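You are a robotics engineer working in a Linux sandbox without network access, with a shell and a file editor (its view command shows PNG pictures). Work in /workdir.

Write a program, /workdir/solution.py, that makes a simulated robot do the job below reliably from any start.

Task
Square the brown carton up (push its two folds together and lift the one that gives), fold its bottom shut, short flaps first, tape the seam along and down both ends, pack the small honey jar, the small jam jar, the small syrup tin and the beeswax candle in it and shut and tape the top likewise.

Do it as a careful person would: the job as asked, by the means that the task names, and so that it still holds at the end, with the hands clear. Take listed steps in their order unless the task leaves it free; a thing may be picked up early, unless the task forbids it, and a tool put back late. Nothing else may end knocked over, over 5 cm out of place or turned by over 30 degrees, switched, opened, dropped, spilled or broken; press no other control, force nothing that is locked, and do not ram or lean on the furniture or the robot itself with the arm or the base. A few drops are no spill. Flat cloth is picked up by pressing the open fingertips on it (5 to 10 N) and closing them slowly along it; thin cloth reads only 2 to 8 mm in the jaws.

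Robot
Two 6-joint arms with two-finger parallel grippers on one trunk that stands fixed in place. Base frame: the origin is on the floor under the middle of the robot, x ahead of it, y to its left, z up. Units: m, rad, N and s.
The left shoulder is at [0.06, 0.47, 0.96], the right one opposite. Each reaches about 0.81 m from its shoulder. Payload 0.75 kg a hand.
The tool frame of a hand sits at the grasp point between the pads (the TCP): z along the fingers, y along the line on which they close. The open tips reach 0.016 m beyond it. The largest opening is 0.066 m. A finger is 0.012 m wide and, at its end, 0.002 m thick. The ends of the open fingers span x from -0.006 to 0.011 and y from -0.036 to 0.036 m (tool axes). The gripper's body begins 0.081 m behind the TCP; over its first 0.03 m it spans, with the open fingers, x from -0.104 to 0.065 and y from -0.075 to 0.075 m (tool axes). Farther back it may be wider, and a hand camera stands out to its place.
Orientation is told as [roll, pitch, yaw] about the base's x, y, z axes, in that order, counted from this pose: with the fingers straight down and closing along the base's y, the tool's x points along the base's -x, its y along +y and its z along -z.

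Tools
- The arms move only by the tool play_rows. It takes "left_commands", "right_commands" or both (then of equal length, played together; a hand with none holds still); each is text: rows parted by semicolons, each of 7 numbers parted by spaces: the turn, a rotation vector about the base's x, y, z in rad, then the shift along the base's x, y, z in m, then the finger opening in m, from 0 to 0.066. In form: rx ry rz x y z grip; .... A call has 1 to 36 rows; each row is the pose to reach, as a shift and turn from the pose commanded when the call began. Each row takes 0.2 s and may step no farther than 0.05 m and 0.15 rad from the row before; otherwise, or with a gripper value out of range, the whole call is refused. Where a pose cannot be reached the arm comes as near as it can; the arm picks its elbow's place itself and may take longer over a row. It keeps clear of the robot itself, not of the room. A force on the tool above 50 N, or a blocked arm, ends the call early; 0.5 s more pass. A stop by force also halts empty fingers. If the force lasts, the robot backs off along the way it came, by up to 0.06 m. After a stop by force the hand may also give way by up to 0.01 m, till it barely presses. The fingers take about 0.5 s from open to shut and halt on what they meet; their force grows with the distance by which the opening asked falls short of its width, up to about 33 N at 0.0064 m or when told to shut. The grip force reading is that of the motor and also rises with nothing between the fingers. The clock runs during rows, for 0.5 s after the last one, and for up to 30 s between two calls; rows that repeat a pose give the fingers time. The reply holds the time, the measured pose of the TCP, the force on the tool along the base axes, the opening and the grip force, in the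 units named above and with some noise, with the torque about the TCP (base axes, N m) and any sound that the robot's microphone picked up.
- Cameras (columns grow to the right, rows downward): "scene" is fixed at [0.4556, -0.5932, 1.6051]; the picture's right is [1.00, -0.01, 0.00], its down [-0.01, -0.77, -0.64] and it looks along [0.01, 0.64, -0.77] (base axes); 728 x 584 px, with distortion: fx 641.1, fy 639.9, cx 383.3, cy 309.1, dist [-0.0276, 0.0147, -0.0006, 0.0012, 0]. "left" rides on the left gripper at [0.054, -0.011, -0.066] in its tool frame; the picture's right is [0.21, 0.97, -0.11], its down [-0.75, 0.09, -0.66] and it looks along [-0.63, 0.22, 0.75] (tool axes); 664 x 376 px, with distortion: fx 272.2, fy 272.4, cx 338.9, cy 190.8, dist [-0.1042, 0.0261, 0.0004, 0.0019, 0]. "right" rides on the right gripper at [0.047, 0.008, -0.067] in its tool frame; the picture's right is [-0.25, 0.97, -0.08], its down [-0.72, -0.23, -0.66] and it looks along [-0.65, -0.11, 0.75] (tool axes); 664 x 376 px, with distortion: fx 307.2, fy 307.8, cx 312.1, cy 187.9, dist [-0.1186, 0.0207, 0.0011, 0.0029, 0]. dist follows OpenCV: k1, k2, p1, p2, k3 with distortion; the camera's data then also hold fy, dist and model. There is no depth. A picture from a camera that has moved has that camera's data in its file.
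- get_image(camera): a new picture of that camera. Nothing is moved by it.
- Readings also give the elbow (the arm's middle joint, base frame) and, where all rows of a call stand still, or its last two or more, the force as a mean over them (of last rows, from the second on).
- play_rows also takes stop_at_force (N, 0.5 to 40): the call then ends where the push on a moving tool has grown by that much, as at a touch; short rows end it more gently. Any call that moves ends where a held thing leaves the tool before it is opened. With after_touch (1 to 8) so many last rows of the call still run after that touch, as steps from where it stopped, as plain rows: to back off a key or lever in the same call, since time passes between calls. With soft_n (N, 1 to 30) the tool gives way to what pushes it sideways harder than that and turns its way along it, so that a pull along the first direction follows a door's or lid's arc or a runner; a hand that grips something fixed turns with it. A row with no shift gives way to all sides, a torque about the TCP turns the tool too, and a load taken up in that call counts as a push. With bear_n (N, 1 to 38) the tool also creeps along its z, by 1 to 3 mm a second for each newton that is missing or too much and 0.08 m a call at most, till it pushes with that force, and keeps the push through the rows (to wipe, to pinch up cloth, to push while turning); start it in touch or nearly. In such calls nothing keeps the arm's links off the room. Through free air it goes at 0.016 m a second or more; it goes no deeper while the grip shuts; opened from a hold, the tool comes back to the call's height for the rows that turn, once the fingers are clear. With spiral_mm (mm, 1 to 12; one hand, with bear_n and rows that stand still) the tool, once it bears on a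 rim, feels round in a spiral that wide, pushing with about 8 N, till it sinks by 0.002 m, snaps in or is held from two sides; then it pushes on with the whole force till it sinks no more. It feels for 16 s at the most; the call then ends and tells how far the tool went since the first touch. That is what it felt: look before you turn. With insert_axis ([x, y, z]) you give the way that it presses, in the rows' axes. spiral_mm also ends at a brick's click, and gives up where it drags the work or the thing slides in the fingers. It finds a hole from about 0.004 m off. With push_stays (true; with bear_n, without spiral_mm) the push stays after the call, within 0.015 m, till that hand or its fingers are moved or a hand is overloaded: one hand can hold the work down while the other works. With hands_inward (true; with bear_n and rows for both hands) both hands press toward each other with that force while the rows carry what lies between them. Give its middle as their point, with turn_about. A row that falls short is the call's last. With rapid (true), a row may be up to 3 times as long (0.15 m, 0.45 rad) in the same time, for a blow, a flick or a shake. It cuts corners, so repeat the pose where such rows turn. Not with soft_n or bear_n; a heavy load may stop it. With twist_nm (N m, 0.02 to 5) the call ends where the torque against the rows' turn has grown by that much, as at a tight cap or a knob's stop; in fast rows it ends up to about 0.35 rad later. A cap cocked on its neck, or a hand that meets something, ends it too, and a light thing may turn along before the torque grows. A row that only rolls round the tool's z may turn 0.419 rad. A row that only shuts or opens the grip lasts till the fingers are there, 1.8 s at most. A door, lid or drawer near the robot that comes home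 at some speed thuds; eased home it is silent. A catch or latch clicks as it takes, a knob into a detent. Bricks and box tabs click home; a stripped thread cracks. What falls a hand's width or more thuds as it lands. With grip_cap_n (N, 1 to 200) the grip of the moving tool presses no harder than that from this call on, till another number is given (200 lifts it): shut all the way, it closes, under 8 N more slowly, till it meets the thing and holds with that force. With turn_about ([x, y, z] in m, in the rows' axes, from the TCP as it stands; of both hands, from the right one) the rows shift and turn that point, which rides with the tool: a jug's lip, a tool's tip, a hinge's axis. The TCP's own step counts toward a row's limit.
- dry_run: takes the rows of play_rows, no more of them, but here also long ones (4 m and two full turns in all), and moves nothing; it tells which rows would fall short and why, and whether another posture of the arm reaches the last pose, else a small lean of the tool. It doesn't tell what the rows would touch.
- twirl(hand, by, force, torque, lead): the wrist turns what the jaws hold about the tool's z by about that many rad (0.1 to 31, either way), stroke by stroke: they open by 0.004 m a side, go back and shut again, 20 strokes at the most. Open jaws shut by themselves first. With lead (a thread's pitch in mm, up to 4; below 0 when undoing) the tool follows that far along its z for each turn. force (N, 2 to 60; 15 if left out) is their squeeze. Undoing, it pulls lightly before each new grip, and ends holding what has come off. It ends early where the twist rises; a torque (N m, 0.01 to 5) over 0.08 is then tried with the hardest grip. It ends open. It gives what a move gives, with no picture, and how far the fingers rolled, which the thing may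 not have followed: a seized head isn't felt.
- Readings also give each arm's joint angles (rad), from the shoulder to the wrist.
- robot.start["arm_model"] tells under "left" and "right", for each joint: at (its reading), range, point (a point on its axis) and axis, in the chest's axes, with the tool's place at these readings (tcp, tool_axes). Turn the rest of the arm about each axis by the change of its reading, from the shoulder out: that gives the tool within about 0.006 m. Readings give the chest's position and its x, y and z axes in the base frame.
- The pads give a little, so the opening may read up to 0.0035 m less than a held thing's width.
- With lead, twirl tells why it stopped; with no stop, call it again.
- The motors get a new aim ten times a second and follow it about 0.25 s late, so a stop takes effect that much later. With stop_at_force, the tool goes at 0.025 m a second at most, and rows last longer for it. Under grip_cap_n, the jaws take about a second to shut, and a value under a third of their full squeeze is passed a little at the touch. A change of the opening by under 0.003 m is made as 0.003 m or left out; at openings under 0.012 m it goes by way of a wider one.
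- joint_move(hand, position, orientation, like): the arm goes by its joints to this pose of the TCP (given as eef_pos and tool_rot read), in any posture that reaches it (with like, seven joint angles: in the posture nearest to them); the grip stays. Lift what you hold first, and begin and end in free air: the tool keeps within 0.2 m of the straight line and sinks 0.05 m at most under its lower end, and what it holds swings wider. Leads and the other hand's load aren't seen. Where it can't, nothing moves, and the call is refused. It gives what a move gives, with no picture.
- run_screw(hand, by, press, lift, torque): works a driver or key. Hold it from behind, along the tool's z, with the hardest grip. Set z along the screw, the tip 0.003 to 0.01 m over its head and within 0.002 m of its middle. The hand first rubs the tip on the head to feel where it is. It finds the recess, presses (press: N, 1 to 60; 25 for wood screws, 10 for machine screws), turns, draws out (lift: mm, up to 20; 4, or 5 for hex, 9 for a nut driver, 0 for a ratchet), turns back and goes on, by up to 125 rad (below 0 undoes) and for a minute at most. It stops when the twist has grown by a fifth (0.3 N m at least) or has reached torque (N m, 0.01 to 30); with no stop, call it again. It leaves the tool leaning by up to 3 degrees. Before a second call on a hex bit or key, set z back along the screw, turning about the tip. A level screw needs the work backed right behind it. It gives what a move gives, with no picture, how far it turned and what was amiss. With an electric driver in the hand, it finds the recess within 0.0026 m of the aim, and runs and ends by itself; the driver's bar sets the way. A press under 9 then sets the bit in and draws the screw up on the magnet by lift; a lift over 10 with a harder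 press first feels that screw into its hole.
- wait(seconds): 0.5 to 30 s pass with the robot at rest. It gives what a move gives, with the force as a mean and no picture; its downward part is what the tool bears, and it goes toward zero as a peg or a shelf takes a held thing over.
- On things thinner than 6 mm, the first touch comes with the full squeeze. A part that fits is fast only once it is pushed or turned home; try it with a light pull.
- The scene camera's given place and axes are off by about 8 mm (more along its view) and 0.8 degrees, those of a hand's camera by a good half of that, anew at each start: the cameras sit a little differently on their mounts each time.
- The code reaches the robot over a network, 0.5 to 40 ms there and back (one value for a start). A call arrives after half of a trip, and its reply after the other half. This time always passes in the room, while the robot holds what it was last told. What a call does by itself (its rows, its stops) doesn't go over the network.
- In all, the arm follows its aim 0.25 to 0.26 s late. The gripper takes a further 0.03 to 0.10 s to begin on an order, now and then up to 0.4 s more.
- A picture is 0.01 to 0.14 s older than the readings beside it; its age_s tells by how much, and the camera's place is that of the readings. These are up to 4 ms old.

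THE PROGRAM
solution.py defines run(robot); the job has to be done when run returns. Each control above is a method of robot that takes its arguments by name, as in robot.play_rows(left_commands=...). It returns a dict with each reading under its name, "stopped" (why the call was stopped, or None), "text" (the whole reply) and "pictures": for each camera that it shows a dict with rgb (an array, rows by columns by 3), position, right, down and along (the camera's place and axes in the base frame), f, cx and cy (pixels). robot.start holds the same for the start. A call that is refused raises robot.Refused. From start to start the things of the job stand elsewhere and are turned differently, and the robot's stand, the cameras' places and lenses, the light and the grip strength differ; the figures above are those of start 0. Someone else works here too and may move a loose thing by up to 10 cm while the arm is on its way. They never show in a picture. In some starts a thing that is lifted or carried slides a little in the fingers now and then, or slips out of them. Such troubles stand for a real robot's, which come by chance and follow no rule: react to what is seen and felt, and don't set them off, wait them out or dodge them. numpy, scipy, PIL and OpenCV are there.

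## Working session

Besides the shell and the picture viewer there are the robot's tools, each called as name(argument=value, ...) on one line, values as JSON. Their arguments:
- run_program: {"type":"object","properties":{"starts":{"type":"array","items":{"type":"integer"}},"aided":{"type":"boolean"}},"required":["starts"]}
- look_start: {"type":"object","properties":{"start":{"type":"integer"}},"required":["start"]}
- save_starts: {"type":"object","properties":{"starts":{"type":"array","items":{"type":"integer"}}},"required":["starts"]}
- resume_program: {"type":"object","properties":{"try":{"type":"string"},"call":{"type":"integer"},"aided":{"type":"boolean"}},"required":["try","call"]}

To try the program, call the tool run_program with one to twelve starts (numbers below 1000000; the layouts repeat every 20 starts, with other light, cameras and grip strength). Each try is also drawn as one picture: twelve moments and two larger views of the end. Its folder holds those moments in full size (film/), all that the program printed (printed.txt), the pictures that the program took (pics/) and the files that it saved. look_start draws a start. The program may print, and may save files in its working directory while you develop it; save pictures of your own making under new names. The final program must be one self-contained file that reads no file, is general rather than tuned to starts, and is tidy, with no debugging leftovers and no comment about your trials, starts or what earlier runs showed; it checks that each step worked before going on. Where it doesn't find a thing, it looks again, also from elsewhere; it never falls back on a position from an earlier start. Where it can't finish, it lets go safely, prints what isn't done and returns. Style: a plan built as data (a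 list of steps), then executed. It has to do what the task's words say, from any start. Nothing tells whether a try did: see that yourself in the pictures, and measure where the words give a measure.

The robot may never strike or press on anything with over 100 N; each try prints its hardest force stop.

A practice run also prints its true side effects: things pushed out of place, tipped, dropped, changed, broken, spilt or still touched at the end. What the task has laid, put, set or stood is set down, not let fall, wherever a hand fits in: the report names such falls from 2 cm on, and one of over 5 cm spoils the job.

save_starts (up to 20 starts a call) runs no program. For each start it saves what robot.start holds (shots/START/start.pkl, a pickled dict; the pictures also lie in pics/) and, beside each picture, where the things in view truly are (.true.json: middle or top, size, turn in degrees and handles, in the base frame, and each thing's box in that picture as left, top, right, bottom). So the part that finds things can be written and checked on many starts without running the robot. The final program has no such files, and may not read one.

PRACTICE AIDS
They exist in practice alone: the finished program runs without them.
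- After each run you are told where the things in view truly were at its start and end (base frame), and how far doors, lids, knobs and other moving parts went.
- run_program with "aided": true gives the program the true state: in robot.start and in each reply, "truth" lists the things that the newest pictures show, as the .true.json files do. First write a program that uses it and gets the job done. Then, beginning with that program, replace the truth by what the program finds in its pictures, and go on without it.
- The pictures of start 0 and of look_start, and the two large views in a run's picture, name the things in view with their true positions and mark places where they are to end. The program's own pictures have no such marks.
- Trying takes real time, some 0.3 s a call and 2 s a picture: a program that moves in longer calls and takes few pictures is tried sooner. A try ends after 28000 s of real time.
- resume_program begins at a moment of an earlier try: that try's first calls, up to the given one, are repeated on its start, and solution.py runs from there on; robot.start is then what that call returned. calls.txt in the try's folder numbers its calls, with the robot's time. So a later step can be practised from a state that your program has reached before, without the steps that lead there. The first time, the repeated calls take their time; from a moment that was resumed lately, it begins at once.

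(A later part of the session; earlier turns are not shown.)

View /workdir/my/a.png

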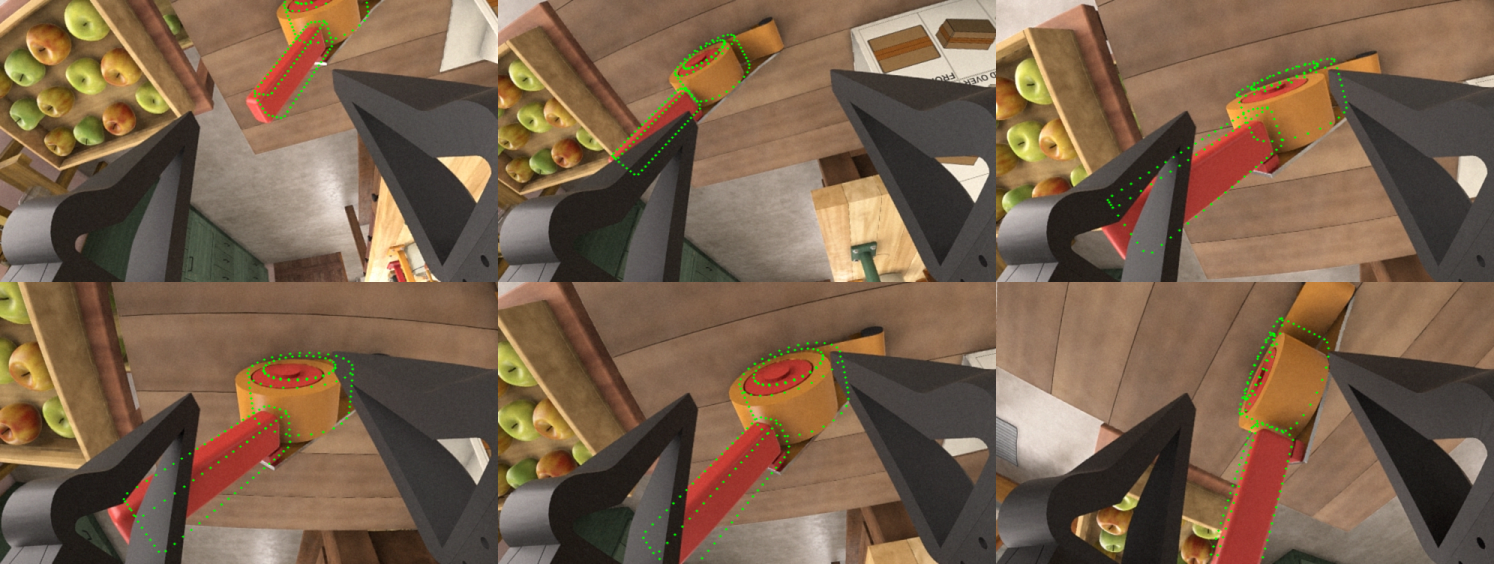

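```bash
cd /workdir/dev; cat x.py; cat t.py; wc -l p*.py; cat p3_things.py
```

```text
LOOSE, FROM = 9, "160_start994"
def run(robot):
    j = harness(Job)(robot); j.attempt = 0; j.firmness = 1.0
    for a in j.arms: a.hold_here()
    j.right.grip = 0.0
    old, j.gun = j.gun, Gun(); G = j.gun; G.home = old.frame; G.place = vec(0.55, -0.46, j.level, 0)
    j.flat.place = None; j.carton = standing(j.workplace(*ASLANT), 0, False); j.carton.flaps[:] = np.radians([50, 87, 50, 87])
    for it in j.items: it.place = None
    j.packed = {it: Pose((*s, 0)) for it, s in zip(j.items, SLOTS)}; j.done = TAGS[:-2]; j.mark("lost")
    print(succeeds("seek", lambda: j.seek(G, j.right, has_fallen=True)), G.place, G.posture.R[2], j.true("tape gun"))
    G.is_astray = True; j.travel(j.right, mirrored(j.right, *REST), OPEN); j.mark("found")
exec(open("/workdir/dev/w.py").read())
note = lambda *a: None
for d in sorted(_g.glob("/workdir/runs/14[89]_*") + _g.glob("/workdir/runs/15[0-3]_*") + _g.glob("/workdir/runs/163_*")):
    try: j, V = looks(d)
    except Exception as e: print(d[-12:], "skip"); continue
    V = [v for v in V if len(v.then.gun.postures) > 1]; out = []
    while len(V) >= 7:
        for g in (V[:3], V[3:7]):
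            G = Gun(); known = g[-1].then.gun.place; votes = Votes(g, j.level, j.leaflet.solids(), known[:2] - 0.245, known[:2] + 0.245)
            out.append("/".join("%.2f" % votes.search(t)[0] for t in G.landings.values()))
        t = V[6].T.get("red tape gun"); out.append("tilt %s;" % (t and t["tilt"])); V = V[7:]
        while V and V[0].camera.name != "scene": V = V[1:]
    print(d[-12:], *out)
j, V = looks(rdir(163)); G = j.gun; ims = []
for v in V[1:]:
    P = G.frame @ np.vstack([p.outline(G.frame.inv() @ v.pose.p) for p in G.parts if p.shows])[:, :3]
    ims.append(cv2.resize(draw(v, P), None, fx=0.75, fy=0.75, interpolation=cv2.INTER_AREA))
cv2.imwrite("/workdir/my/a.png", np.vstack([np.hstack(ims[:3]), np.hstack(ims[3:6])]))
R = j.right
for g, w, c in G.grips():
    p = G.frame @ g; print(ints(p.p * 1000), R.joints(p), "%.2f %.2f" % (ease(R, p), j.stance_cost(R, p, 0.044, j.obstacles(G, j.table))), ["%.2f" % ease(R, p @ v) for v in G.vantages])
   312 p0_core.py
    73 p1_sight.py
   157 p2_flat.py
   397 p3_things.py
   213 p4_carton.py
    92 p5_robot.py
   368 p6_work.py
   757 p7_job.py
    52 p8_plan.py
    14 plot.py
  2435 total


# ---------------------------------------------------------------- loose things

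def colour_classes(tones):
    redness, yellowness, light = np.moveaxis(tones, -1, 0)
    return {"red": redness - 0.5 * yellowness > 0.5,
            "yellow": (redness + yellowness + 0.6 * light.clip(0) > 0.95) & (yellowness > redness) & (redness > 0),
            "green": (redness < -0.13) & (yellowness > 0.05),
            "white": greyness(tones) & (light > 0.15)}


def ring(radius, height, x=0.0, y=0.0, count=12):
    angles = np.arange(count) * 2 * np.pi / count
    return np.column_stack([x + radius * np.cos(angles), y + radius * np.sin(angles), np.full(count, height)])


def stroke(start, end, count=8):
    return np.linspace(start, end, count)


class Solid:
    """A box; with a radius, grown by that much round its upright edges."""

    def __init__(self, pose, half, radius=0.0):
        self.pose, self.half, self.radius = pose, np.array(half, float), radius

    def distance(self, points):
        x, y, z = np.moveaxis(np.abs((points - self.pose.p) @ self.pose.R) - self.half, -1, 0)
        return self.corner(self.corner(x, y) - self.radius, z)

    def hides(self, points, eye):
        """Whether the lines from the eye to the points pass through its box."""
        start, ways = self.pose.inv() @ eye, (points - eye) @ self.pose.R + 1e-9
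        ends = np.stack([(self.half - start) / ways, (-self.half - start) / ways])
        enter, leave = ends.min(axis=0).max(axis=-1), ends.max(axis=0).min(axis=-1)
        return (0 < enter) & (enter < leave) & (leave < 1 - 0.003 / np.linalg.norm(ways, axis=-1))

    @staticmethod
    def corner(a, b):
        return np.where((a > 0) & (b > 0), np.hypot(a, b), np.maximum(a, b))


def in_sight(points, eye, solids):
    return ~np.any([solid.hides(points, eye) for solid in solids], axis=0)


class Part:
    """An upright part of a thing: a box of size (length, width), or a cylinder of size (diameter,)."""

    def __init__(self, size, low, high, x=0.0, y=0.0, shows=True):
        self.size, self.low, self.high, self.middle, self.shows = size, low, high, vec(x, y, 0), shows
        if len(size) == 1:
            self.corners = ring(size[0] * 0.503, 0, x, y, 28)
        else:
            ends = self.middle + vec(*size, 0) / 2 * [(1, 1, 0), (-1, 1, 0), (-1, -1, 0), (1, -1, 0), (1, 1, 0)]
            self.corners = np.vstack([stroke(a, b, round(norm(b - a) / 0.006) + 1)[1:] for a, b in zip(ends, ends[1:])])

    def solid(self, frame):
        pose, height = frame @ Pose(self.middle + Z * (self.low + self.high) / 2), self.high - self.low
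        if len(self.size) == 1:
            return Solid(pose, (0, 0, height / 2), self.size[0] / 2)
        return Solid(pose, vec(*self.size, height) / 2)

    def outline(self, eye):
        """Points on the edges that show from the eye, each with the ways along the edge and out from it."""
        along = np.roll(self.corners, -1, axis=0) - self.corners
        middles = self.corners + along / 2
        along /= np.linalg.norm(along, axis=1, keepdims=True)
        out = np.cross(along, Z)
        facing = np.sum((eye - middles) * out, axis=1) > 0
        rows = [np.hstack([middles + Z * self.high, along, out])[facing | (eye[2] > self.high)],
                np.hstack([middles + Z * self.low, along, out])[facing | (eye[2] < self.low)]]
        for i in np.flatnonzero(facing != np.roll(facing, 1)):
            rows += [np.r_[self.corners[i] + Z * z, Z, out[i]] for z in np.arange(self.low + 0.004, self.high - 0.002, 0.006)]
        return np.vstack(rows)


UPRIGHT = Pose()
FINE_CELL = 0.002


class Thing:
    """Something that stands on the table. Probes (colour, weight, points) find it; its parts' edges place it exactly."""

    least_score, is_astray = 0.6, False
    # How it rests, the ways in which it can come to rest after a fall, and those of them that have to be reckoned with.
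    posture, landings, postures = UPRIGHT, (), ()

    def __init__(self, name, probes, parts=(), yaws=range(1), rim=None):
        self.name, self.probes, self.parts, self.yaws, self.rim = name, probes, parts, yaws, rim
        self.place = self.home = None

    @property
    def frame(self):
        return table_frame(self.place) @ self.posture

    @property
    def is_lying(self):
        return bool(self.posture.R[2, 2] < 0.5)

    def solids(self):
        return [] if self.place is None else [part.solid(self.frame) for part in self.parts]


class Leaflet(Thing):
    """The leaning board; its place is the middle of its lower edge."""

    def solids(self):
        if self.place is None:
            return []
        return [Solid(self.frame @ Pose(R=spin(Y, 36)) @ Pose((0.05, 0, 0.165)), (0.05, 0.22, 0.165))]


class Item(Thing):
    """Something to pack. Its first part is its body; the rim is that of the part which shows most from above."""

    weight, vantages = 1.3, [Pose(R=spin(Y, steeper)) @ Pose(Z * -0.08) for steeper in (0, 20, 30, 10)]

    def __init__(self, name, colour, top_weight, parts, yaws=range(1), rim=0):
        probes = [(colour, 0.4, ring(0.018, 0.03)), (colour, top_weight, ring(0.014, 0.062)), (colour, -0.3, ring(0.045, 0.03))]
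        super().__init__(name, probes, parts, yaws, parts[rim])
        size, self.height = parts[0].size, parts[-1].high
        self.is_round, self.least_score = len(size) == 1, 0.48 if top_weight < 0 else 0.66
        self.balls = vec(*((side * (size[0] - size[-1]) * 0.6, 0, z, size[-1] / 2)
                           for side in (-1, 1) for z in (size[-1] / 2, self.height - size[-1] / 2)))
        if not self.is_round:
            self.landings = [UPRIGHT] + [Pose((-parts[0].high / 2, 0, side / 2), spin(Y, 90) @ spin(Z, turn)) for side, turn in zip(size, (0, 90))]
            self.patch = Thing(name, [(colour, 1.0, ring(0.014, 0.03)), (colour, -1.0, ring(0.06, 0.03)),
                                      ("white", 0.8, ring(0.014, 0.03)), ("white", -0.8, ring(0.06, 0.03))])

    def search(self, votes, allowed):
        return search_postures(self, votes, allowed)

    def grips(self):
        """Ways to hold it: the fingertips' pose in its frame, its width there, and a cost."""
        tips, tilts = (TIP + Z * -0.007, (42, 54, 66, 90, 110, 130)) if self.is_lying else (TIP, (5, 15, 22, 30, 42, 54, 66))
        grips = [(Pose(Z * (self.rim.high - 0.01), aim(turn, tilt, roll)) @ tips, self.parts[0].size[0 if turn % 180 else -1],
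                  abs(tilt - 15) / 100 + roll / 1000 + 0.1 * (turn % 180 and not self.is_round))
                 for turn in range(0, 360, 15 if self.is_round else 90) for tilt in tilts for roll in (0, 180)]
        return [grip for grip in grips if suits_table(self.posture @ grip[0])]


class Gun(Thing):
    """The tape gun; x runs from the handle to the nose, z is up as it lies."""

    weight, is_round = 4.4, False
    handle, tail = vec(-0.05, -0.0168, 0.029), vec(-0.105, -0.0168, 0.029)
    roller, plate = vec(0.1415, -0.0505, 0.029), vec(0.1, -0.03, 0)
    balls = vec(*((x, -0.0168, 0.029, 0.018) for x in np.linspace(-0.14, -0.04, 5)), *np.c_[ring(0.027, 0.029, 0.037, 0.0095, 6), [0.03] * 6],
                (0.105, -0.03, 0.029, 0.029), (0.1415, -0.0505, 0.015, 0.014), (0.1415, -0.0505, 0.042, 0.014))

    def __init__(self):
        super().__init__(
            "tape gun",
            [("red", 0.35, ring(0.026, 0.055, 0.037, 0.0095)), ("yellow", 0.3, ring(0.045, 0.055, 0.037, 0.0095)),
             ("red", 0.35, stroke((-0.145, -0.0168, 0.03), (-0.04, -0.0168, 0.03)))],
            [Part((0.12, 0.022), 0.013, 0.045, -0.0935, -0.0168), Part((0.106,), 0.005, 0.053, 0.037, 0.0095),
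             Part((0.073,), 0.053, 0.054, 0.037, 0.0095), Part((0.075, 0.07), 0, 0.056, 0.116, -0.03, shows=False)],
            range(0, 360, 5))
        underside = Thing(self.name, [("red", 0.5, stroke((-0.145, 0.0168, 0.03), (-0.075, 0.0168, 0.03))),
                                      ("yellow", 0.5, ring(0.045, 0.055, 0.037, -0.0095, 24)[15:22]),
                                      ("red", -0.4, stroke((-0.04, 0.02, 0.055), (0.06, 0.02, 0.055)))], yaws=self.yaws)
        on_nose = Pose((0, -0.029, 0.087), spin(Y, 49) @ spin(X, -90))
        probes = [("red", 0.16, on_nose @ stroke((x, -0.0168, 0.021), (x, -0.0168, 0.037), 3)) for x in (-0.143, -0.12, -0.085, -0.05)]
        probes += [("yellow", 0.09, on_nose @ stroke(spot, spot + Z * 0.026, 3)) for spot in ring(0.05, 0.016, 0.037, 0.0095)[[5, 6, 8, 9]]]
        self.landings = {UPRIGHT: self, Pose(Z * 0.058, spin(X, 180)): underside, on_nose: Thing(self.name, probes, yaws=self.yaws)}

    @property
    def vantages(self):
        return [Pose(vec(tilt / 700, 0, -0.08) * (1 + self.is_lying), spin(Y, tilt)) for tilt in (28, 21, 14, 0)]

    def search(self, votes, allowed):
        return max(((*votes.search(self.landings[posture], allowed), posture) for posture in self.postures), key=lambda found: found[0])

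    def grips(self):
        """Jaws that stand askew turn it as they shut, which is the less welcome once it has been used."""
        if abs(self.posture.R[2, 2]) < 0.5:
            return [(Pose(self.tail, aim(0, tilt)) @ TIP, 0.022, abs(tilt - 70) / 100) for tilt in range(40, 131, 15)]
        return [(Pose(self.tail if self.is_lying else self.handle, self.posture.R @ aim(turn, 0, 180)) @ TIP, 0.022,
                 abs(turn) / (5 if self.home else 20)) for turn in (0, 6, -6, 11, -11)]

    def rolling(self, y, z, lean):
        """Its frame, nose down, when the roller's axis is at (y, z) and the handle leads along y by the lean."""
        return Pose((0, y, z), spin(-X, lean) @ np.column_stack([-Z, -Y, -X])) @ Pose(-self.roller)

    def laying(self, frame, height):
        """The hand's way down from this height that lays the hanging gun at the frame. It trails the nose, which would jam if pushed."""
        return [frame @ Pose(self.tail + vec(0.32 * (1 - math.sin(angle)), 0, (height - self.tail[2]) * math.cos(angle)), aim(0, tilt)) @ TIP
                for angle, tilt in zip(np.radians((0, 15, 30, 50, 70)), (30, 25, 20, 10, 0))]

    def sagged(self, degrees):
        return Pose(self.handle, spin(Y, degrees)) @ Pose(-self.handle)


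def make_things():
    honey = Item("honey jar", "yellow", -0.3, [Part((0.052,), 0.001, 0.054), Part((0.049,), 0.060, 0.068)], rim=1)
    jam = Item("jam jar", "red", -0.3, [Part((0.052,), 0.001, 0.048), Part((0.049,), 0.054, 0.062)], rim=1)
    tin = Item("syrup tin", "green", 0.2, [Part((0.052, 0.036), 0.001, 0.062), Part((0.02,), 0.066, 0.071)], range(0, 180, 10))
    candle = Item("candle", "yellow", 0.2, [Part((0.0448,), 0.001, 0.055)])
    leaflet = Leaflet("leaflet", [("white", 1.0, stroke((0.015, -0.2, 0.01), (0.015, 0.2, 0.01), 40)),
                                  ("white", -1.0, stroke((-0.012, -0.2, 0.0), (-0.012, 0.2, 0.0), 40)),
                                  ("white", -0.3, stroke((0.01, -0.225, 0.01), (0.01, 0.225, 0.01), 2))], yaws=range(-60, 61, 3))
    return (honey, jam, tin, candle), Gun(), leaflet


class Votes:
    """Maps of the table that tell, for a height over it, what the views agree on there."""

    CELL = 0.003

    def __init__(self, views, level, screens=(), low=(0.14, -0.78), high=(0.92, 0.78)):
        self.views, self.screens, self.maps = views, list(screens), {}
        self.grid = lattice(*(np.arange(a, b, self.CELL) for a, b in zip(low, high)), [level])[:, :, 0]
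        self.open = [in_sight(self.grid + Z * 0.045, view.pose.p, screens) for view in views]

    def layer(self, height):
        """The share of each colour, and under "edge" the way that edges run, as a complex number of twice their angle."""
        if height not in self.maps:
            sums, seen = {}, 0
            for view, is_open in zip(self.views, self.open):
                pixels = view.project((self.grid + Z * height).astype(np.float32))
                (ux, vx), (uy, vy) = (np.moveaxis(np.gradient(pixels, axis=axis), -1, 0) for axis in (0, 1))
                weight = np.sqrt(np.abs(ux * vy - uy * vx)).clip(0, 2) / 2 * view.shows(pixels) * is_open
                colours = contrasts(view.colours(pixels))
                slope = np.gradient(colours, axis=0) + 1j * np.gradient(colours, axis=1)
                found = dict(colour_classes(view.tones(pixels)),
                             edge=np.sum(slope ** 2, axis=2) / (np.sum(np.abs(slope) ** 2, axis=2) + 0.01))
                sums = {name: sums.get(name, 0) + weight * value for name, value in found.items()}
                seen = seen + weight
            self.maps[height] = {name: np.pad(value / np.maximum(seen, 0.5 + len(self.views) / 10), 80) for name, value in sums.items()}
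        return self.maps[height]

    def clear_of(self, solids, margin):
        return np.all([solid.distance(self.grid + Z * 0.03) > margin for solid in solids], axis=0)

    def gather(self, name, points, factors):
        votes, (rows, columns) = self.layer(points[0, 2])[name], self.grid.shape[:2]
        shifts = np.round(points[:, :2] / self.CELL).astype(int) + 80
        return sum(votes[i:i + rows, j:j + columns] * factor for (i, j), factor in zip(shifts, factors)).real / len(points)

    def scores(self, thing):
        """For each cell, how well the thing fits there, and at which yaw."""
        if thing not in self.maps:
            best, yaws = np.full(self.grid.shape[:2], -1.0), np.zeros(self.grid.shape[:2])
            for yaw in thing.yaws:
                turn = spin(Z, yaw).T
                score = sum(self.gather(colour, points @ turn, itertools.repeat(weight)) for colour, weight, points in thing.probes)
                if thing.rim:
                    points, _, out = np.hsplit(thing.rim.outline(Z)[:len(thing.rim.corners)], 3)
                    score = score + self.gather("edge", points @ turn, (out @ turn @ (1, -1j, 0)) ** 2)
                yaws[score > best] = rad(yaw)
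                best = np.maximum(best, score)
            self.maps[thing] = best, yaws
        return self.maps[thing]

    def search(self, thing, allowed=True):
        scores, yaws = self.scores(thing)
        scores = np.where(allowed, scores, -1)
        cell = np.unravel_index(scores.argmax(), scores.shape)
        return scores[cell], np.r_[self.grid[cell], yaws[cell]]

    def views_of(self, place):
        """The views that show the place largest."""
        views = [view for view in self.views if view.holds(view.project(place[:3] + Z * 0.03))]
        return sorted(views, key=lambda view: norm(view.pose.p - place[:3]) / view.focus[0])[:8]


def contrasts(colours):
    """Colours on a scale on which a change of hue counts for more than one of brightness."""
    roots = np.sqrt(colours)
    return roots - 0.6 * roots.mean(axis=-1, keepdims=True)


def strongest_edges(view, points, along, out, reach):
    """For each edge point: the sharpest change of colour across it within reach, the step across, and the change."""
    pixels, normals = across(view, points, along, out)
    span = reach * view.focus[0] / np.linalg.norm(points - view.pose.p, axis=1) + 2
    offsets = np.arange(-math.ceil(span.max()) - 1, math.ceil(span.max()) + 1.1, 0.5)
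    colours = contrasts(view.colours(pixels[:, None] + offsets[:, None] * normals[:, None]))
    change = np.linalg.norm(colours[:, 4:] - colours[:, :-4], axis=2)
    offsets = offsets[2:-2]
    best = (change * np.exp(-0.5 * (offsets / span[:, None]) ** 2) * (np.abs(offsets) <= span[:, None])).argmax(axis=1)
    found = pixels + offsets[best, None] * normals
    return found, normals, span, change[np.arange(len(best)), best] * view.shows(pixels) * view.shows(found)


def thing_edges(view, thing, frame, reach):
    rows = np.vstack([part.outline(frame.inv() @ view.pose.p) for part in thing.parts if part.shows])
    points, along, out = np.hsplit(rows, 3)
    found, normals, span, change = strongest_edges(view, frame @ points, along @ frame.R.T, out @ frame.R.T, reach)
    good = change > 0.5
    return points[good], found[good], (normals / (1 + span / 2)[:, None])[good]


def refine(thing, views, place, reaches):
    """Fits the place to the thing's edges."""
    def misses():
        frame = table_frame(place) @ thing.posture
        return np.concatenate([np.sum((view.project(frame @ points, pose) - found) * weights, axis=1)
                               for view, pose, (points, found, weights) in zip(views, poses, edges)])

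    poses, expected = [view.pose for view in views], place.copy()
    for reach in reaches:
        edges = [thing_edges(view, thing, table_frame(place) @ thing.posture, reach) for view in views]
        adjust([(place, expected, vec(0.02, 0.02, 0.0005, 0.5 if len(thing.yaws) > 1 or thing.is_lying else 1e-4))], misses)


def shadow(thing, frame, eye):
    """The cells round the origin on which the thing at this frame throws its shadow from the eye."""
    cells = np.zeros((81, 81), np.float32)
    for part in thing.parts:
        rays = frame @ np.vstack([part.corners + Z * part.low, part.corners + Z * part.high]) - eye
        corners = (eye - rays * eye[2] / rays[:, 2:])[:, 1::-1] / FINE_CELL + 40.5
        cv2.fillConvexPoly(cells, cv2.convexHull(corners.astype(np.int32)), 1)
    return cells


def search_postures(item, votes, allowed):
    """Tries the item's postures at all yaws round the best patch of its colours, against what looks colder than the table.

    Returns the share of its shape that does so at best, and that place and posture.
    """
    share, spot = votes.search(item.patch, allowed); note_patch(share)
    middle, sights, best = spot[:3] + Z * 0.025, [], (0, 0, spot, UPRIGHT)
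    cells = lattice(*[np.arange(-55, 56) * FINE_CELL] * 2, [0])[:, :, 0]
    for view in votes.views_of(spot):
        pixels, eye = view.project(middle + cells), view.pose.p
        seen = view.holds(pixels) & view.shows(pixels) & in_sight(2 * (middle + cells) - eye, eye, votes.screens)
        if share > 0.25 and seen[55, 55]:
            tones = view.tones(pixels)
            warmth = tones @ (1, 0.25, 0)
            is_cold = (warmth < 0.55 * np.percentile(warmth[seen], 65)) | greyness(tones)
            sights.append((eye - middle, np.float32([seen & is_cold, seen]))); note_mask(sights)
    for posture, yaw in itertools.product(item.postures, range(0, 360, 10)) if sights else ():
        frame = Pose(Z * -0.025, spin(Z, yaw)) @ posture
        filled, area = np.sum([[cv2.matchTemplate(mask, shadow(item, frame, eye), cv2.TM_CCORR) for mask in masks] for eye, masks in sights], axis=0)
        cell = np.unravel_index(np.argmax(filled - area / 2), area.shape)
        found = filled[cell] - area[cell] / 2, filled[cell] / max(area[cell], 400), np.r_[spot[:3] + cells[40:, 40:][cell], rad(yaw)], posture; note_found(found)
        best = max(best, found, key=lambda result: result[0])
    return best[1:]


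def locate(thing, votes, allowed=True):
    """Finds the thing in the votes' views; tells whether it is there."""
    score, place, posture = thing.search(votes, allowed) if thing.postures else (*votes.search(thing, allowed), UPRIGHT); note_score(thing, score)
    if score >= thing.least_score:
        thing.place, thing.posture = place, posture
        if thing.parts:
            refine(thing, votes.views_of(place), place, (0.004, 0.002, 0.001))
    return score >= thing.least_score


def bare_table(votes, flat):
    """Where the views agree on bare table top, in the tone that it has round the flat carton, or on card."""
    rim = flat @ (ring(1, 0, count=60) * (0.2, 0.28, 0) - Y * 0.085)
    samples = np.vstack([view.tones(pixels[view.holds(pixels)]) for view in votes.views for pixels in [view.project(rim)]])
    wood = np.median(samples[~greyness(samples)], axis=0)
    bare, seen = 0, 0
    for view in votes.views:
        pixels = view.project(votes.grid)
        tones = view.tones(pixels)
        other = np.any(list(colour_classes(tones).values()), axis=0) | greyness(tones)
        strength = tones[..., :2] @ wood[:2] / (wood[:2] @ wood[:2])
        alike = ((np.linalg.norm(tones[..., :2] - strength[..., None] * wood[:2], axis=-1) < 0.05)
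                 & (strength > 0.55) & (strength < 1.35) & (np.abs(tones[..., 2] - wood[2]) < 0.55))
        alike |= cardness(tones) > 0.5
        bare = bare + (view.shows(pixels) & alike)
        seen = seen + (view.shows(pixels) & (alike | ~other))
    return (bare >= 3) & (bare > 0.6 * seen)


def best_run(values):
    """First and last index of the stretch with the greatest sum."""
    sums = np.r_[0, np.cumsum(values)]
    end = np.argmax(sums - np.minimum.accumulate(sums))
    return np.argmin(sums[:end + 1]), end - 1


def find_table(votes, flat):
    """The table as the rectangle that holds most bare top and least else, and the spots on it that are surely table."""
    bare = bare_table(votes, flat)
    gains, points = np.where(bare[::2, ::2], 1.0, -0.7).ravel(), votes.grid[::2, ::2].reshape(-1, 3) - flat.p
    best = (0, None)
    for yaw in range(-44, 45):
        cells = np.round((points @ spin(Z, yaw))[:, :2] / 0.01).astype(int) + 150
        limits = np.array([(140, 160), (130, 160)])
        for axis in (1, 0, 1, 0):
            band = (cells[:, 1 - axis] >= limits[1 - axis, 0]) & (cells[:, 1 - axis] <= limits[1 - axis, 1])
            profile = np.bincount(cells[band, axis], gains[band])
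            limits[axis] = best_run(profile - 1e-6)
        gain = profile[limits[0, 0]:limits[0, 1] + 1].sum()
        if gain > best[0]:
            middle = flat.p + spin(Z, yaw) @ vec(*(limits.mean(axis=1) - 150) * 0.01, -0.4)
            best = (gain, Solid(Pose(middle, spin(Z, yaw)), (*(np.ptp(limits, axis=1) + 1) * 0.005, 0.4)))
    sure = (cv2.blur(bare.astype(float), (31, 31)) > 0.7) & (best[1].distance(votes.grid - Z * 0.1) < -0.055)
    return best[1], votes.grid[::5, ::5][sure[::5, ::5]]
```

```bash
cd /workdir/dev; cat p6_work.py
```

```text
# ---------------------------------------------------------------- the worker

# Places from which the left hand looks (x, y, z, azimuth, tilt, roll); the right hand's are their mirror images.
HIGH_LOOKS = ((0.26, 0.33, 1.03, 0, 0, 0), (0.40, 0.30, 1.03, 0, 0, 0), (0.53, 0.32, 1.04, 0, 5, 0),
              (0.54, 0.50, 1.04, 0, 10, 0), (0.42, 0.56, 1.03, 0, 0, 0), (0.30, 0.44, 1.03, 20, 10, 0),
              (0.25, 0.57, 1.05, 20, 0, 0))
LOW_LOOKS = ((0.27, 0.07, 0.95, 10, 45, 135), (0.40, 0.18, 0.94, -50, 30, 90), (0.53, 0.15, 0.94, -90, 30, 90),
             (0.47, 0.19, 0.93, -130, 60, -90), (0.33, 0.17, 0.93, -90, 60, -90), (0.41, 0.07, 0.93, -90, 45, -135),
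             (0.39, -0.02, 0.94, -30, 15, -90))
REST = (0.28, 0.44, 1.03, 0, 0, 0)
# Where a hand's camera sits, roughly, from the fingertips.
EYE = vec(0.048, 0, -0.083)


def mirrored(arm, x, y, z, azimuth, tilt, roll):
    return Pose((x, y * arm.side, z), aim(azimuth * arm.side, tilt, roll * arm.side))


def backed(pose, distance):
    return pose + pose.R[:, 2] * -distance


def variants(*options):
    """All combinations of the options, those that stray least from each one's first value coming first."""
    picks = sorted(itertools.product(*(range(len(values)) for values in options)), key=norm)
    return [tuple(values[i] for values, i in zip(options, pick)) for pick in picks]


def opening_for(width):
    return min(width + 0.022, OPEN)


class Worker(Body):
    """The robot together with what it knows of the table."""

    def __init__(self, robot):
        super().__init__(robot)
        self.cameras = {arm: Camera(arm.name, arm) for arm in self.arms}
        self.cameras["scene"] = Camera("scene")
        self.items, self.gun, self.leaflet = make_things()
        self.flat = Thing("flat carton", [], [Part((0.274, 0.41), 0, 0.013, 0, -0.085)])
        self.carton = None
        self.table = Solid(Pose((0.6, 0, TABLE_GUESS - 0.4)), (0.4, 0.8, 0.4))
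        self.level, self.spots = TABLE_GUESS, None
        self.held, self.attempt = {}, 0

    def other(self, arm):
        return self.right if arm is self.left else self.left

    def look(self, *eyes):
        cameras = [self.cameras[eye] for eye in eyes if eye in self.cameras]
        return [View(camera, self.robot.get_image(camera=camera.name)["pictures"][camera.name]) for camera in cameras]

    def obstacles(self, *but):
        things = (*self.items, self.gun, self.leaflet, self.flat, self.carton)
        return ([STAND] + [self.table] * (self.table not in but)
                + [solid for thing in things if thing and thing not in but for solid in thing.solids()])

    def take(self, reply):
        super().take(reply)
        for arm in self.emptied():
            raise Trouble(f"the {self.held[arm][0].name} has left the fingers")

    def emptied(self):
        """The hands that have lost what they held."""
        return [arm for arm in self.held if arm.width < 0.011]

    def way_to(self, arm, pose, opening):
        other = self.other(arm)
        solids = self.obstacles() + [Balls(arm_balls(other, other.q, other.width))]
        task = arm, arm.joints(pose, arm.q_sent), arm.width if arm in self.held else opening, solids
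        return route(*task) or route(*task, 0.01, [*ring(0.04, 0.03, count=4), *ring(0.06, 0.2, count=4)])

    def travel(self, arm, pose, opening=None):
        """Brings one hand to the pose through free air."""
        opening = arm.grip if opening is None else opening
        way = self.way_to(arm, pose, opening)
        if way is None:
            raise Trouble(f"the {arm.name} hand finds no free way")
        path = [opening] * 2 * (opening < arm.grip) + [(arm.place(q), opening) for q in way]
        pace = 0.55 if arm in self.held else 1
        self.go({arm: path + path[-1:]}, by_joints=True, step=0.045 * pace, turn=0.14 * pace)
        if arm.adrift:
            self.swing(arm, pose, arm.q_sent)

    def look_at(self, arm, target, distance, azimuth, pitch):
        """Brings the hand's camera to see the target between the open fingertips, and takes a picture."""
        solids = self.obstacles()
        for steeper, more in itertools.product((0, 10, 20, 30, -10, -20, -30, -40), (0, 15, -15, 30, -30)):
            turned = aim(azimuth + more * arm.side, 62 - pitch - steeper)
            pose = Pose(target, turned) @ Pose(vec(0.47, 0, -0.88) * (distance - 0.095))
            if (ease(arm, pose) > 0.05 and gap(arm_balls(arm, arm.joints(pose), OPEN), solids) > 0.02
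                    and self.way_to(arm, pose, OPEN)):
                self.travel(arm, pose, OPEN); note('easiest', 'look', steeper, more)
                break
        else: note('easiest', 'look', 'none')
        return self.look(arm)

    def survey(self):
        """Looks the table over, calibrates arms and cameras on the flat carton and finds everything."""
        elsewhere = self.attempt * vec(-0.015, 0.02, 0.01, -6, 0, 0)
        for arm in self.arms:
            self.swing(arm, mirrored(arm, *HIGH_LOOKS[0]))
        views, self.flat.place = [], None
        for number, place in enumerate(HIGH_LOOKS + elsewhere):
            self.go({arm: [(mirrored(arm, *place), OPEN)] * 2 for arm in self.arms}, by_joints=True, step=0.045, turn=0.14)
            views += self.look(*self.arms, *["scene"] * (number % 3 == 0))
        learn_casts(views)
        votes = Votes(views, self.level)
        locate(self.leaflet, votes, votes.grid[..., 0] > 0.5)
        for arm in self.arms:
            for place in (*LOW_LOOKS + elsewhere, REST):
                pose = mirrored(arm, *place)
                if ease(arm, pose) > 0 and gap(hand_balls(pose, OPEN), self.obstacles()) > 0.04:
                    self.travel(arm, pose)
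                    views += self.look(arm)
        learn_casts(views)
        edges = self.find_flat(views, 600, list(self.cameras.values()))
        if not any(len(points) >= 55 and not view.camera.arm for view, (points, _, _) in zip(views, edges)):
            self.cameras.pop("scene", None)
            views = [view for view in views if view.camera.arm]
        self.level = self.flat.place[2]
        votes = Votes(views, self.level)
        self.table, self.spots = find_table(votes, self.flat.frame)
        self.find([self.leaflet], votes)
        votes = Votes(views, self.level, self.leaflet.solids())
        if not (self.find([self.gun], votes) and self.find(self.items, votes)):
            raise Trouble("not all things are to be seen")

    def find_flat(self, views, least, cameras=()):
        """Places the flat carton by at least so many points on its outline, and returns those of each view."""
        score, place = rough_flat(views)
        if score < 0.15:
            raise Trouble("the flat carton is not to be seen")
        place[2] = self.level
        edges, misses = fit_flat(views, place, cameras); note("flat %.2f %d %.2f" % (score, len(misses), np.median(np.abs(misses))))
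        if len(misses) < least or np.median(np.abs(misses)) > 0.4 + 0.3 * (not cameras):
            raise Trouble("the pictures disagree about the flat carton")
        self.flat.place = place
        return edges

    def find(self, things, votes):
        """Places the things so that together they fit the pictures best; tells whether all are to be seen."""
        free = (votes.clear_of(self.obstacles(self.table, self.flat, *things), 0.015)
                & (self.table.distance(votes.grid - Z * 0.1) < 0))

        def share_out(order):
            allowed, total, shares = free, 0, {}
            for thing in order:
                shares[thing] = allowed
                score, place = votes.search(thing, allowed)
                allowed = allowed & (np.linalg.norm(votes.grid - place[:3], axis=-1) > 0.038)
                total += score
            return total, shares

        _, shares = max(map(share_out, itertools.permutations(things)), key=lambda result: result[0])
        return all([locate(thing, votes, allowed) for thing, allowed in shares.items()])

    def find_again(self, thing, views, radius):
        """Looks for the thing round where it was last known; of the yaws at which it looks alike, it keeps the nearest."""
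        reach = radius + max(np.abs(points[:, :2]).max() for _, _, points in thing.probes)
        screens = self.leaflet.solids() + (self.carton.solids() if self.carton else [])
        known, period = thing.place, rad(thing.yaws.stop)
        is_there = self.find([thing], Votes(views, self.level, screens, known[:2] - reach, known[:2] + reach))
        if len(thing.postures) < 2:
            thing.place[3] += period * round((known[3] - thing.place[3]) / period)
        return is_there

    # ------------------------------------------------------------ planning moves

    def sweep(self, arm, path, near=RELAXED):
        """How much slack the joints keep along the path, and the balls that the arm sweeps."""
        pose, q, opening, slack, balls = None, None, arm.grip, 1.0, []
        for point in path:
            end, opening = waypoint(point, pose, opening)
            count = 1 + int(pose is not None and max(norm(end.p - pose.p) / 0.025, norm(logr(end.R @ pose.R.T)) / 0.2))
            for share in np.arange(1, count + 1) / count:
                between = pose.blend(end, share) if pose else end
                last, q = q, arm.joints(between, near)
                slack = min(slack, ease(arm, between, near), 1 - np.abs(q - last).max() if pose else 1)
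                balls.append(arm_balls(arm, q, opening))
            if slack < 0:
                break
            pose = end
        return slack, np.vstack(balls)

    def easiest(self, arm, make, choices, solids=(), near=RELAXED):
        """Of the choices, the one for which the arm follows make(*choice) best; of equally good ones, the first."""
        def cost(choice):
            slack, balls = self.sweep(arm, make(*choice), near)
            nearest = gap(balls[balls[:, 3] > 0.017], solids)
            if slack < 0.02 or nearest < -0.004:
                return math.inf
            return self.toll(balls) + 8 * max(0, 0.2 - slack) + 100 * max(0, 0.01 - nearest)

        total, choice = min(((cost(choice) + number / len(choices) / 2, choice) for number, choice in enumerate(choices)), default=(math.inf, None))
        if total == math.inf:
            raise Trouble(f"the {arm.name} hand finds no way to do it")
        note("easiest", make.__name__, choice, "%.1f" % total)
        return choice

    def in_the_way(self, balls):
        return [thing for thing in (*self.items, self.gun) if gap(balls, thing.solids()) < 0.008]

    def toll(self, balls):
        """What it costs to have these balls swept: things to move first, and nearness to what stays."""
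        nearest = gap(balls, [STAND] + self.leaflet.solids())
        if nearest < 0.003:
            return math.inf
        return max(0, 0.02 - nearest) * 100 + sum(3 if thing is self.gun else 0.1 for thing in self.in_the_way(balls))

    # ------------------------------------------------------------ picking and placing

    def stance_cost(self, arm, pose, opening, solids):
        """How awkward it is to bring the hand to this pose along its fingers."""
        slack = min(ease(arm, pose), ease(arm, backed(pose, 0.08)))
        if slack < 0.05:
            return math.inf
        balls = np.vstack([arm_balls(arm, arm.joints(backed(pose, back)), opening) for back in (0, 0.02, 0.05)])
        nearest = gap(balls, solids)
        if nearest < -0.002:
            return math.inf
        return max(0, 0.012 - nearest) * 80 + max(0, 0.4 - slack) + max(0, arm.strain(arm.joints(pose)) - 7.5) * 0.5

    def grasps(self, thing):
        """The ways to take the thing where it stands, the best first: (cost, arm, grip, width)."""
        solids = self.obstacles(thing, self.table)
        ways = [(cost + self.stance_cost(arm, thing.frame @ grip, opening_for(width), solids), arm, grip, width)
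                for arm in self.arms for grip, width, cost in thing.grips()]
        return sorted((way for way in ways if way[0] < math.inf), key=lambda way: way[0])

    def pick(self, thing, choose):
        """Takes the thing in the way that choose() gives as (arm, grip, width, ...), having looked at it once more."""
        for _ in range(6):
            choice = choose()
            arm, grip, width = choice[:3]
            opening, expected = opening_for(width), thing.frame @ grip
            vantages = [expected @ vantage for vantage in thing.vantages if ease(arm, expected @ vantage) > 0.04]
            self.travel(arm, max(vantages, key=lambda vantage: min((vantage @ EYE)[2] - self.level, 0.115)), opening)
            if not self.find_again(thing, self.look(arm, "scene"), 0.08):
                self.seek(thing, arm)
                continue
            grip = min((grip for grip, _, _ in thing.grips()), key=lambda grip: norm((thing.frame @ grip).R - expected.R))
            pose = thing.frame @ grip
            if (norm(pose.p - expected.p) > 0.025
                    or self.stance_cost(arm, pose, opening, self.obstacles(thing, self.table)) == math.inf):
                continue
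            self.travel(arm, backed(pose, 0.05))
            self.settle({arm: backed(pose, 0.05)}, 0.003, 1)
            self.go({arm: [backed(arm.goal, -0.05)] * 2 + [0.0] * 4}, step=0.015)
            if abs(arm.width - width + 0.001) < 0.007:
                break
            self.go({arm: [opening] * 3 + [backed(pose, 0.08)]}, step=0.015)
        else:
            raise Trouble(f"the fingers do not get hold of the {thing.name}")
        hand = thing.frame.inv() @ arm.pose
        askew = 0 if thing.is_round else (heading(hand.R[:, 1]) + 45) % 90 - 45
        closing = hand.R[:, 1]
        held = Pose(hand.p + closing * (closing @ (grip.p - hand.p)), spin(Z, -askew) @ hand.R).inv()
        self.held[arm], thing.place = (thing, held, width), None
        if not thing.home or (apart(thing.home, pose @ held) > 0.03 and not thing.is_astray):
            thing.home = pose @ held
        arm.bulk, arm.load = carried(thing.balls, held), (thing.weight, TIP @ held @ thing.balls[:, :3].mean(axis=0))
        self.heave(arm)
        return choice

    def heave(self, arm):
        """Lifts the hand a little. Where the stretched arm proves too weak for that, it draws the thing in over the table."""
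        def room(pose):
            return min(gap(arm_balls(arm, arm.joints(pose), arm.width), self.obstacles(self.table)), 0.008)

        pose, bearable = arm.pose, math.inf
        for _ in range(8):
            self.go({arm: [pose + Z * 0.03]})
            if arm.pose.p[2] < pose.p[2] + 0.018:
                bearable = max(arm.strain(arm.q) - 1, 8.3)
            if arm.strain(arm.q) < bearable:
                return
            inward = unit((arm.shoulder - pose.p) * (1, 1, 0)) * 0.02
            pose = max((pose + spin(Z, turn) @ inward for turn in (0, 30, -30, 60, -60, 90, -90)), key=room)

    def put(self, arm, frame, leeway=0.025):
        """Lowers the held thing from above the frame till it stands, which it does sooner if it has slid in the fingers."""
        thing, held, _ = self.held[arm]
        height = leeway - 0.007
        above = frame @ held.inv() + Z * height
        self.go({arm: [above] * 2}, step=0.012)
        self.settle({arm: above}, 0.003, 1)
        start, end = arm.goal, arm.pressing(arm.goal + Z * -height, Z * -(thing.weight + 2))
        for share in (*np.arange(0.0054, height - 0.003, 0.0054) / height, 1):
            if arm.force[2] < 15:
                self.go({arm: [start.blend(end, share)] * 2}, step=0.005)
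        note("put", thing.name, ints(((arm.pose @ held).p - frame.p) * 1000))
        if (arm.pose @ held).p[2] > frame.p[2] + leeway:
            raise Trouble(f"something is under the {thing.name}")
        if frame.R[2, 2] > 0.5:
            thing.posture, thing.postures = UPRIGHT, ()
        foot = arm.pose @ held @ thing.posture.inv()
        thing.place, thing.is_astray = np.r_[foot.p[:2], frame.p[2] - thing.posture.p[2], rad(heading(foot.R[:, 0]))], False
        self.empty(arm)

    def release(self, arm):
        self.go({arm: [(arm.pose, min(arm.width + 0.011, OPEN))] * 3 + [arm.pose + Z * 0.05]}, step=0.012)

    def empty(self, arm):
        del self.held[arm]
        arm.bulk, arm.load = arm.bulk[:0], (0.0, np.zeros(3))

    def seek(self, thing, arm, has_fallen=False):
        """Looks for a thing that has left its place, from more and more places."""
        if has_fallen or thing.is_lying or self.attempt > 1:
            thing.postures = thing.landings
        views = self.look("scene")
        places = sorted(HIGH_LOOKS, key=lambda place: norm(mirrored(arm, *place).p - thing.place[:3]))
        for count, place in enumerate(places):
            self.travel(arm, mirrored(arm, *place), OPEN)
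            views += self.look(arm)
            if count and self.find_again(thing, views, 0.06 + 0.04 * count) and (not thing.postures or self.examine(thing, arm)):
                return
        raise Trouble(f"the {thing.name} is not to be seen")

    def examine(self, item, arm):
        """Looks down on a fallen item from several sides to learn its posture; tells whether it is there."""
        target, views = item.place[:3] + Z * 0.025, []
        for turn, pitch in ((0, 88), (45, 68), (0, 64), (-45, 68)):
            views += self.look_at(arm, target, 0.27, heading(target - arm.shoulder) + turn, pitch)
        if not self.find_again(item, views, 0.03):
            return False
        item.postures = [item.posture] * int(item.is_lying)
        return True

    def free_frames(self, thing, posture, wanted):
        """Frames for the thing on the table that leave the wanted balls free, the best first."""
        groups, options = (self.obstacles(thing, self.table), [Balls(wanted[wanted[:, 2] - wanted[:, 3] < self.level + 0.1])]), []
        for turn in range(-180, 180, 30) if thing.is_lying else range(-90, 91, 30):
            turned = Pose(R=spin(Z, turn + deg(thing.place[3]))) @ posture
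            points = self.spots[:, None] + turned @ thing.balls[:, :3]
            room, spare = (np.min([solid.distance(points.reshape(-1, 3)).reshape(points.shape[:2]) - thing.balls[:, 3] for solid in group], axis=(0, 2))
                           for group in groups)
            way = np.linalg.norm(self.spots - thing.place[:3], axis=1)
            costs = way + abs(turn) / 1000 + 5 * (0.04 - room).clip(0) + 3 * (0.04 - spare).clip(0)
            options += [(costs[i], turned + self.spots[i]) for i in np.flatnonzero((room > 0.015) & (spare > 0.022))]
        return [frame for _, frame in sorted(options, key=lambda option: option[0])]

    def parking(self, thing, wanted):
        """A grasp, and a free frame that it reaches. A lying thing is stood up, or else laid within reach of a grip that can stand it up."""
        solids, grasps = self.obstacles(thing, self.table), self.grasps(thing)
        for posture, next_grips in [(UPRIGHT, ())] + [(thing.posture, thing.grips()[0][:1])] * thing.is_lying:
            fitting = [(arm, grip, width) for _, arm, grip, width in grasps if suits_table(posture @ grip)][:8]
            for frame, (arm, grip, width) in itertools.product(self.free_frames(thing, posture, wanted), fitting):
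                if (norm(((frame @ grip).p - arm.shoulder)[:2]) < 0.62
                        and all(self.stance_cost(arm, frame @ hold, opening_for(width), solids) < 0.3 for hold in (grip, *next_grips))):
                    return arm, grip, width, frame
        raise Trouble(f"there is no room to set the {thing.name} aside")

    def set_aside(self, thing, wanted):
        for _ in range(3):
            arm, _, _, frame = self.pick(thing, lambda: self.parking(thing, wanted))
            self.set_down(arm, frame)
            if not thing.is_lying:
                break

    def set_down(self, arm, frame, leeway=0.025):
        self.travel(arm, frame @ self.held[arm][1].inv() + Z * leeway)
        self.put(arm, frame, leeway)
        self.release(arm)
```

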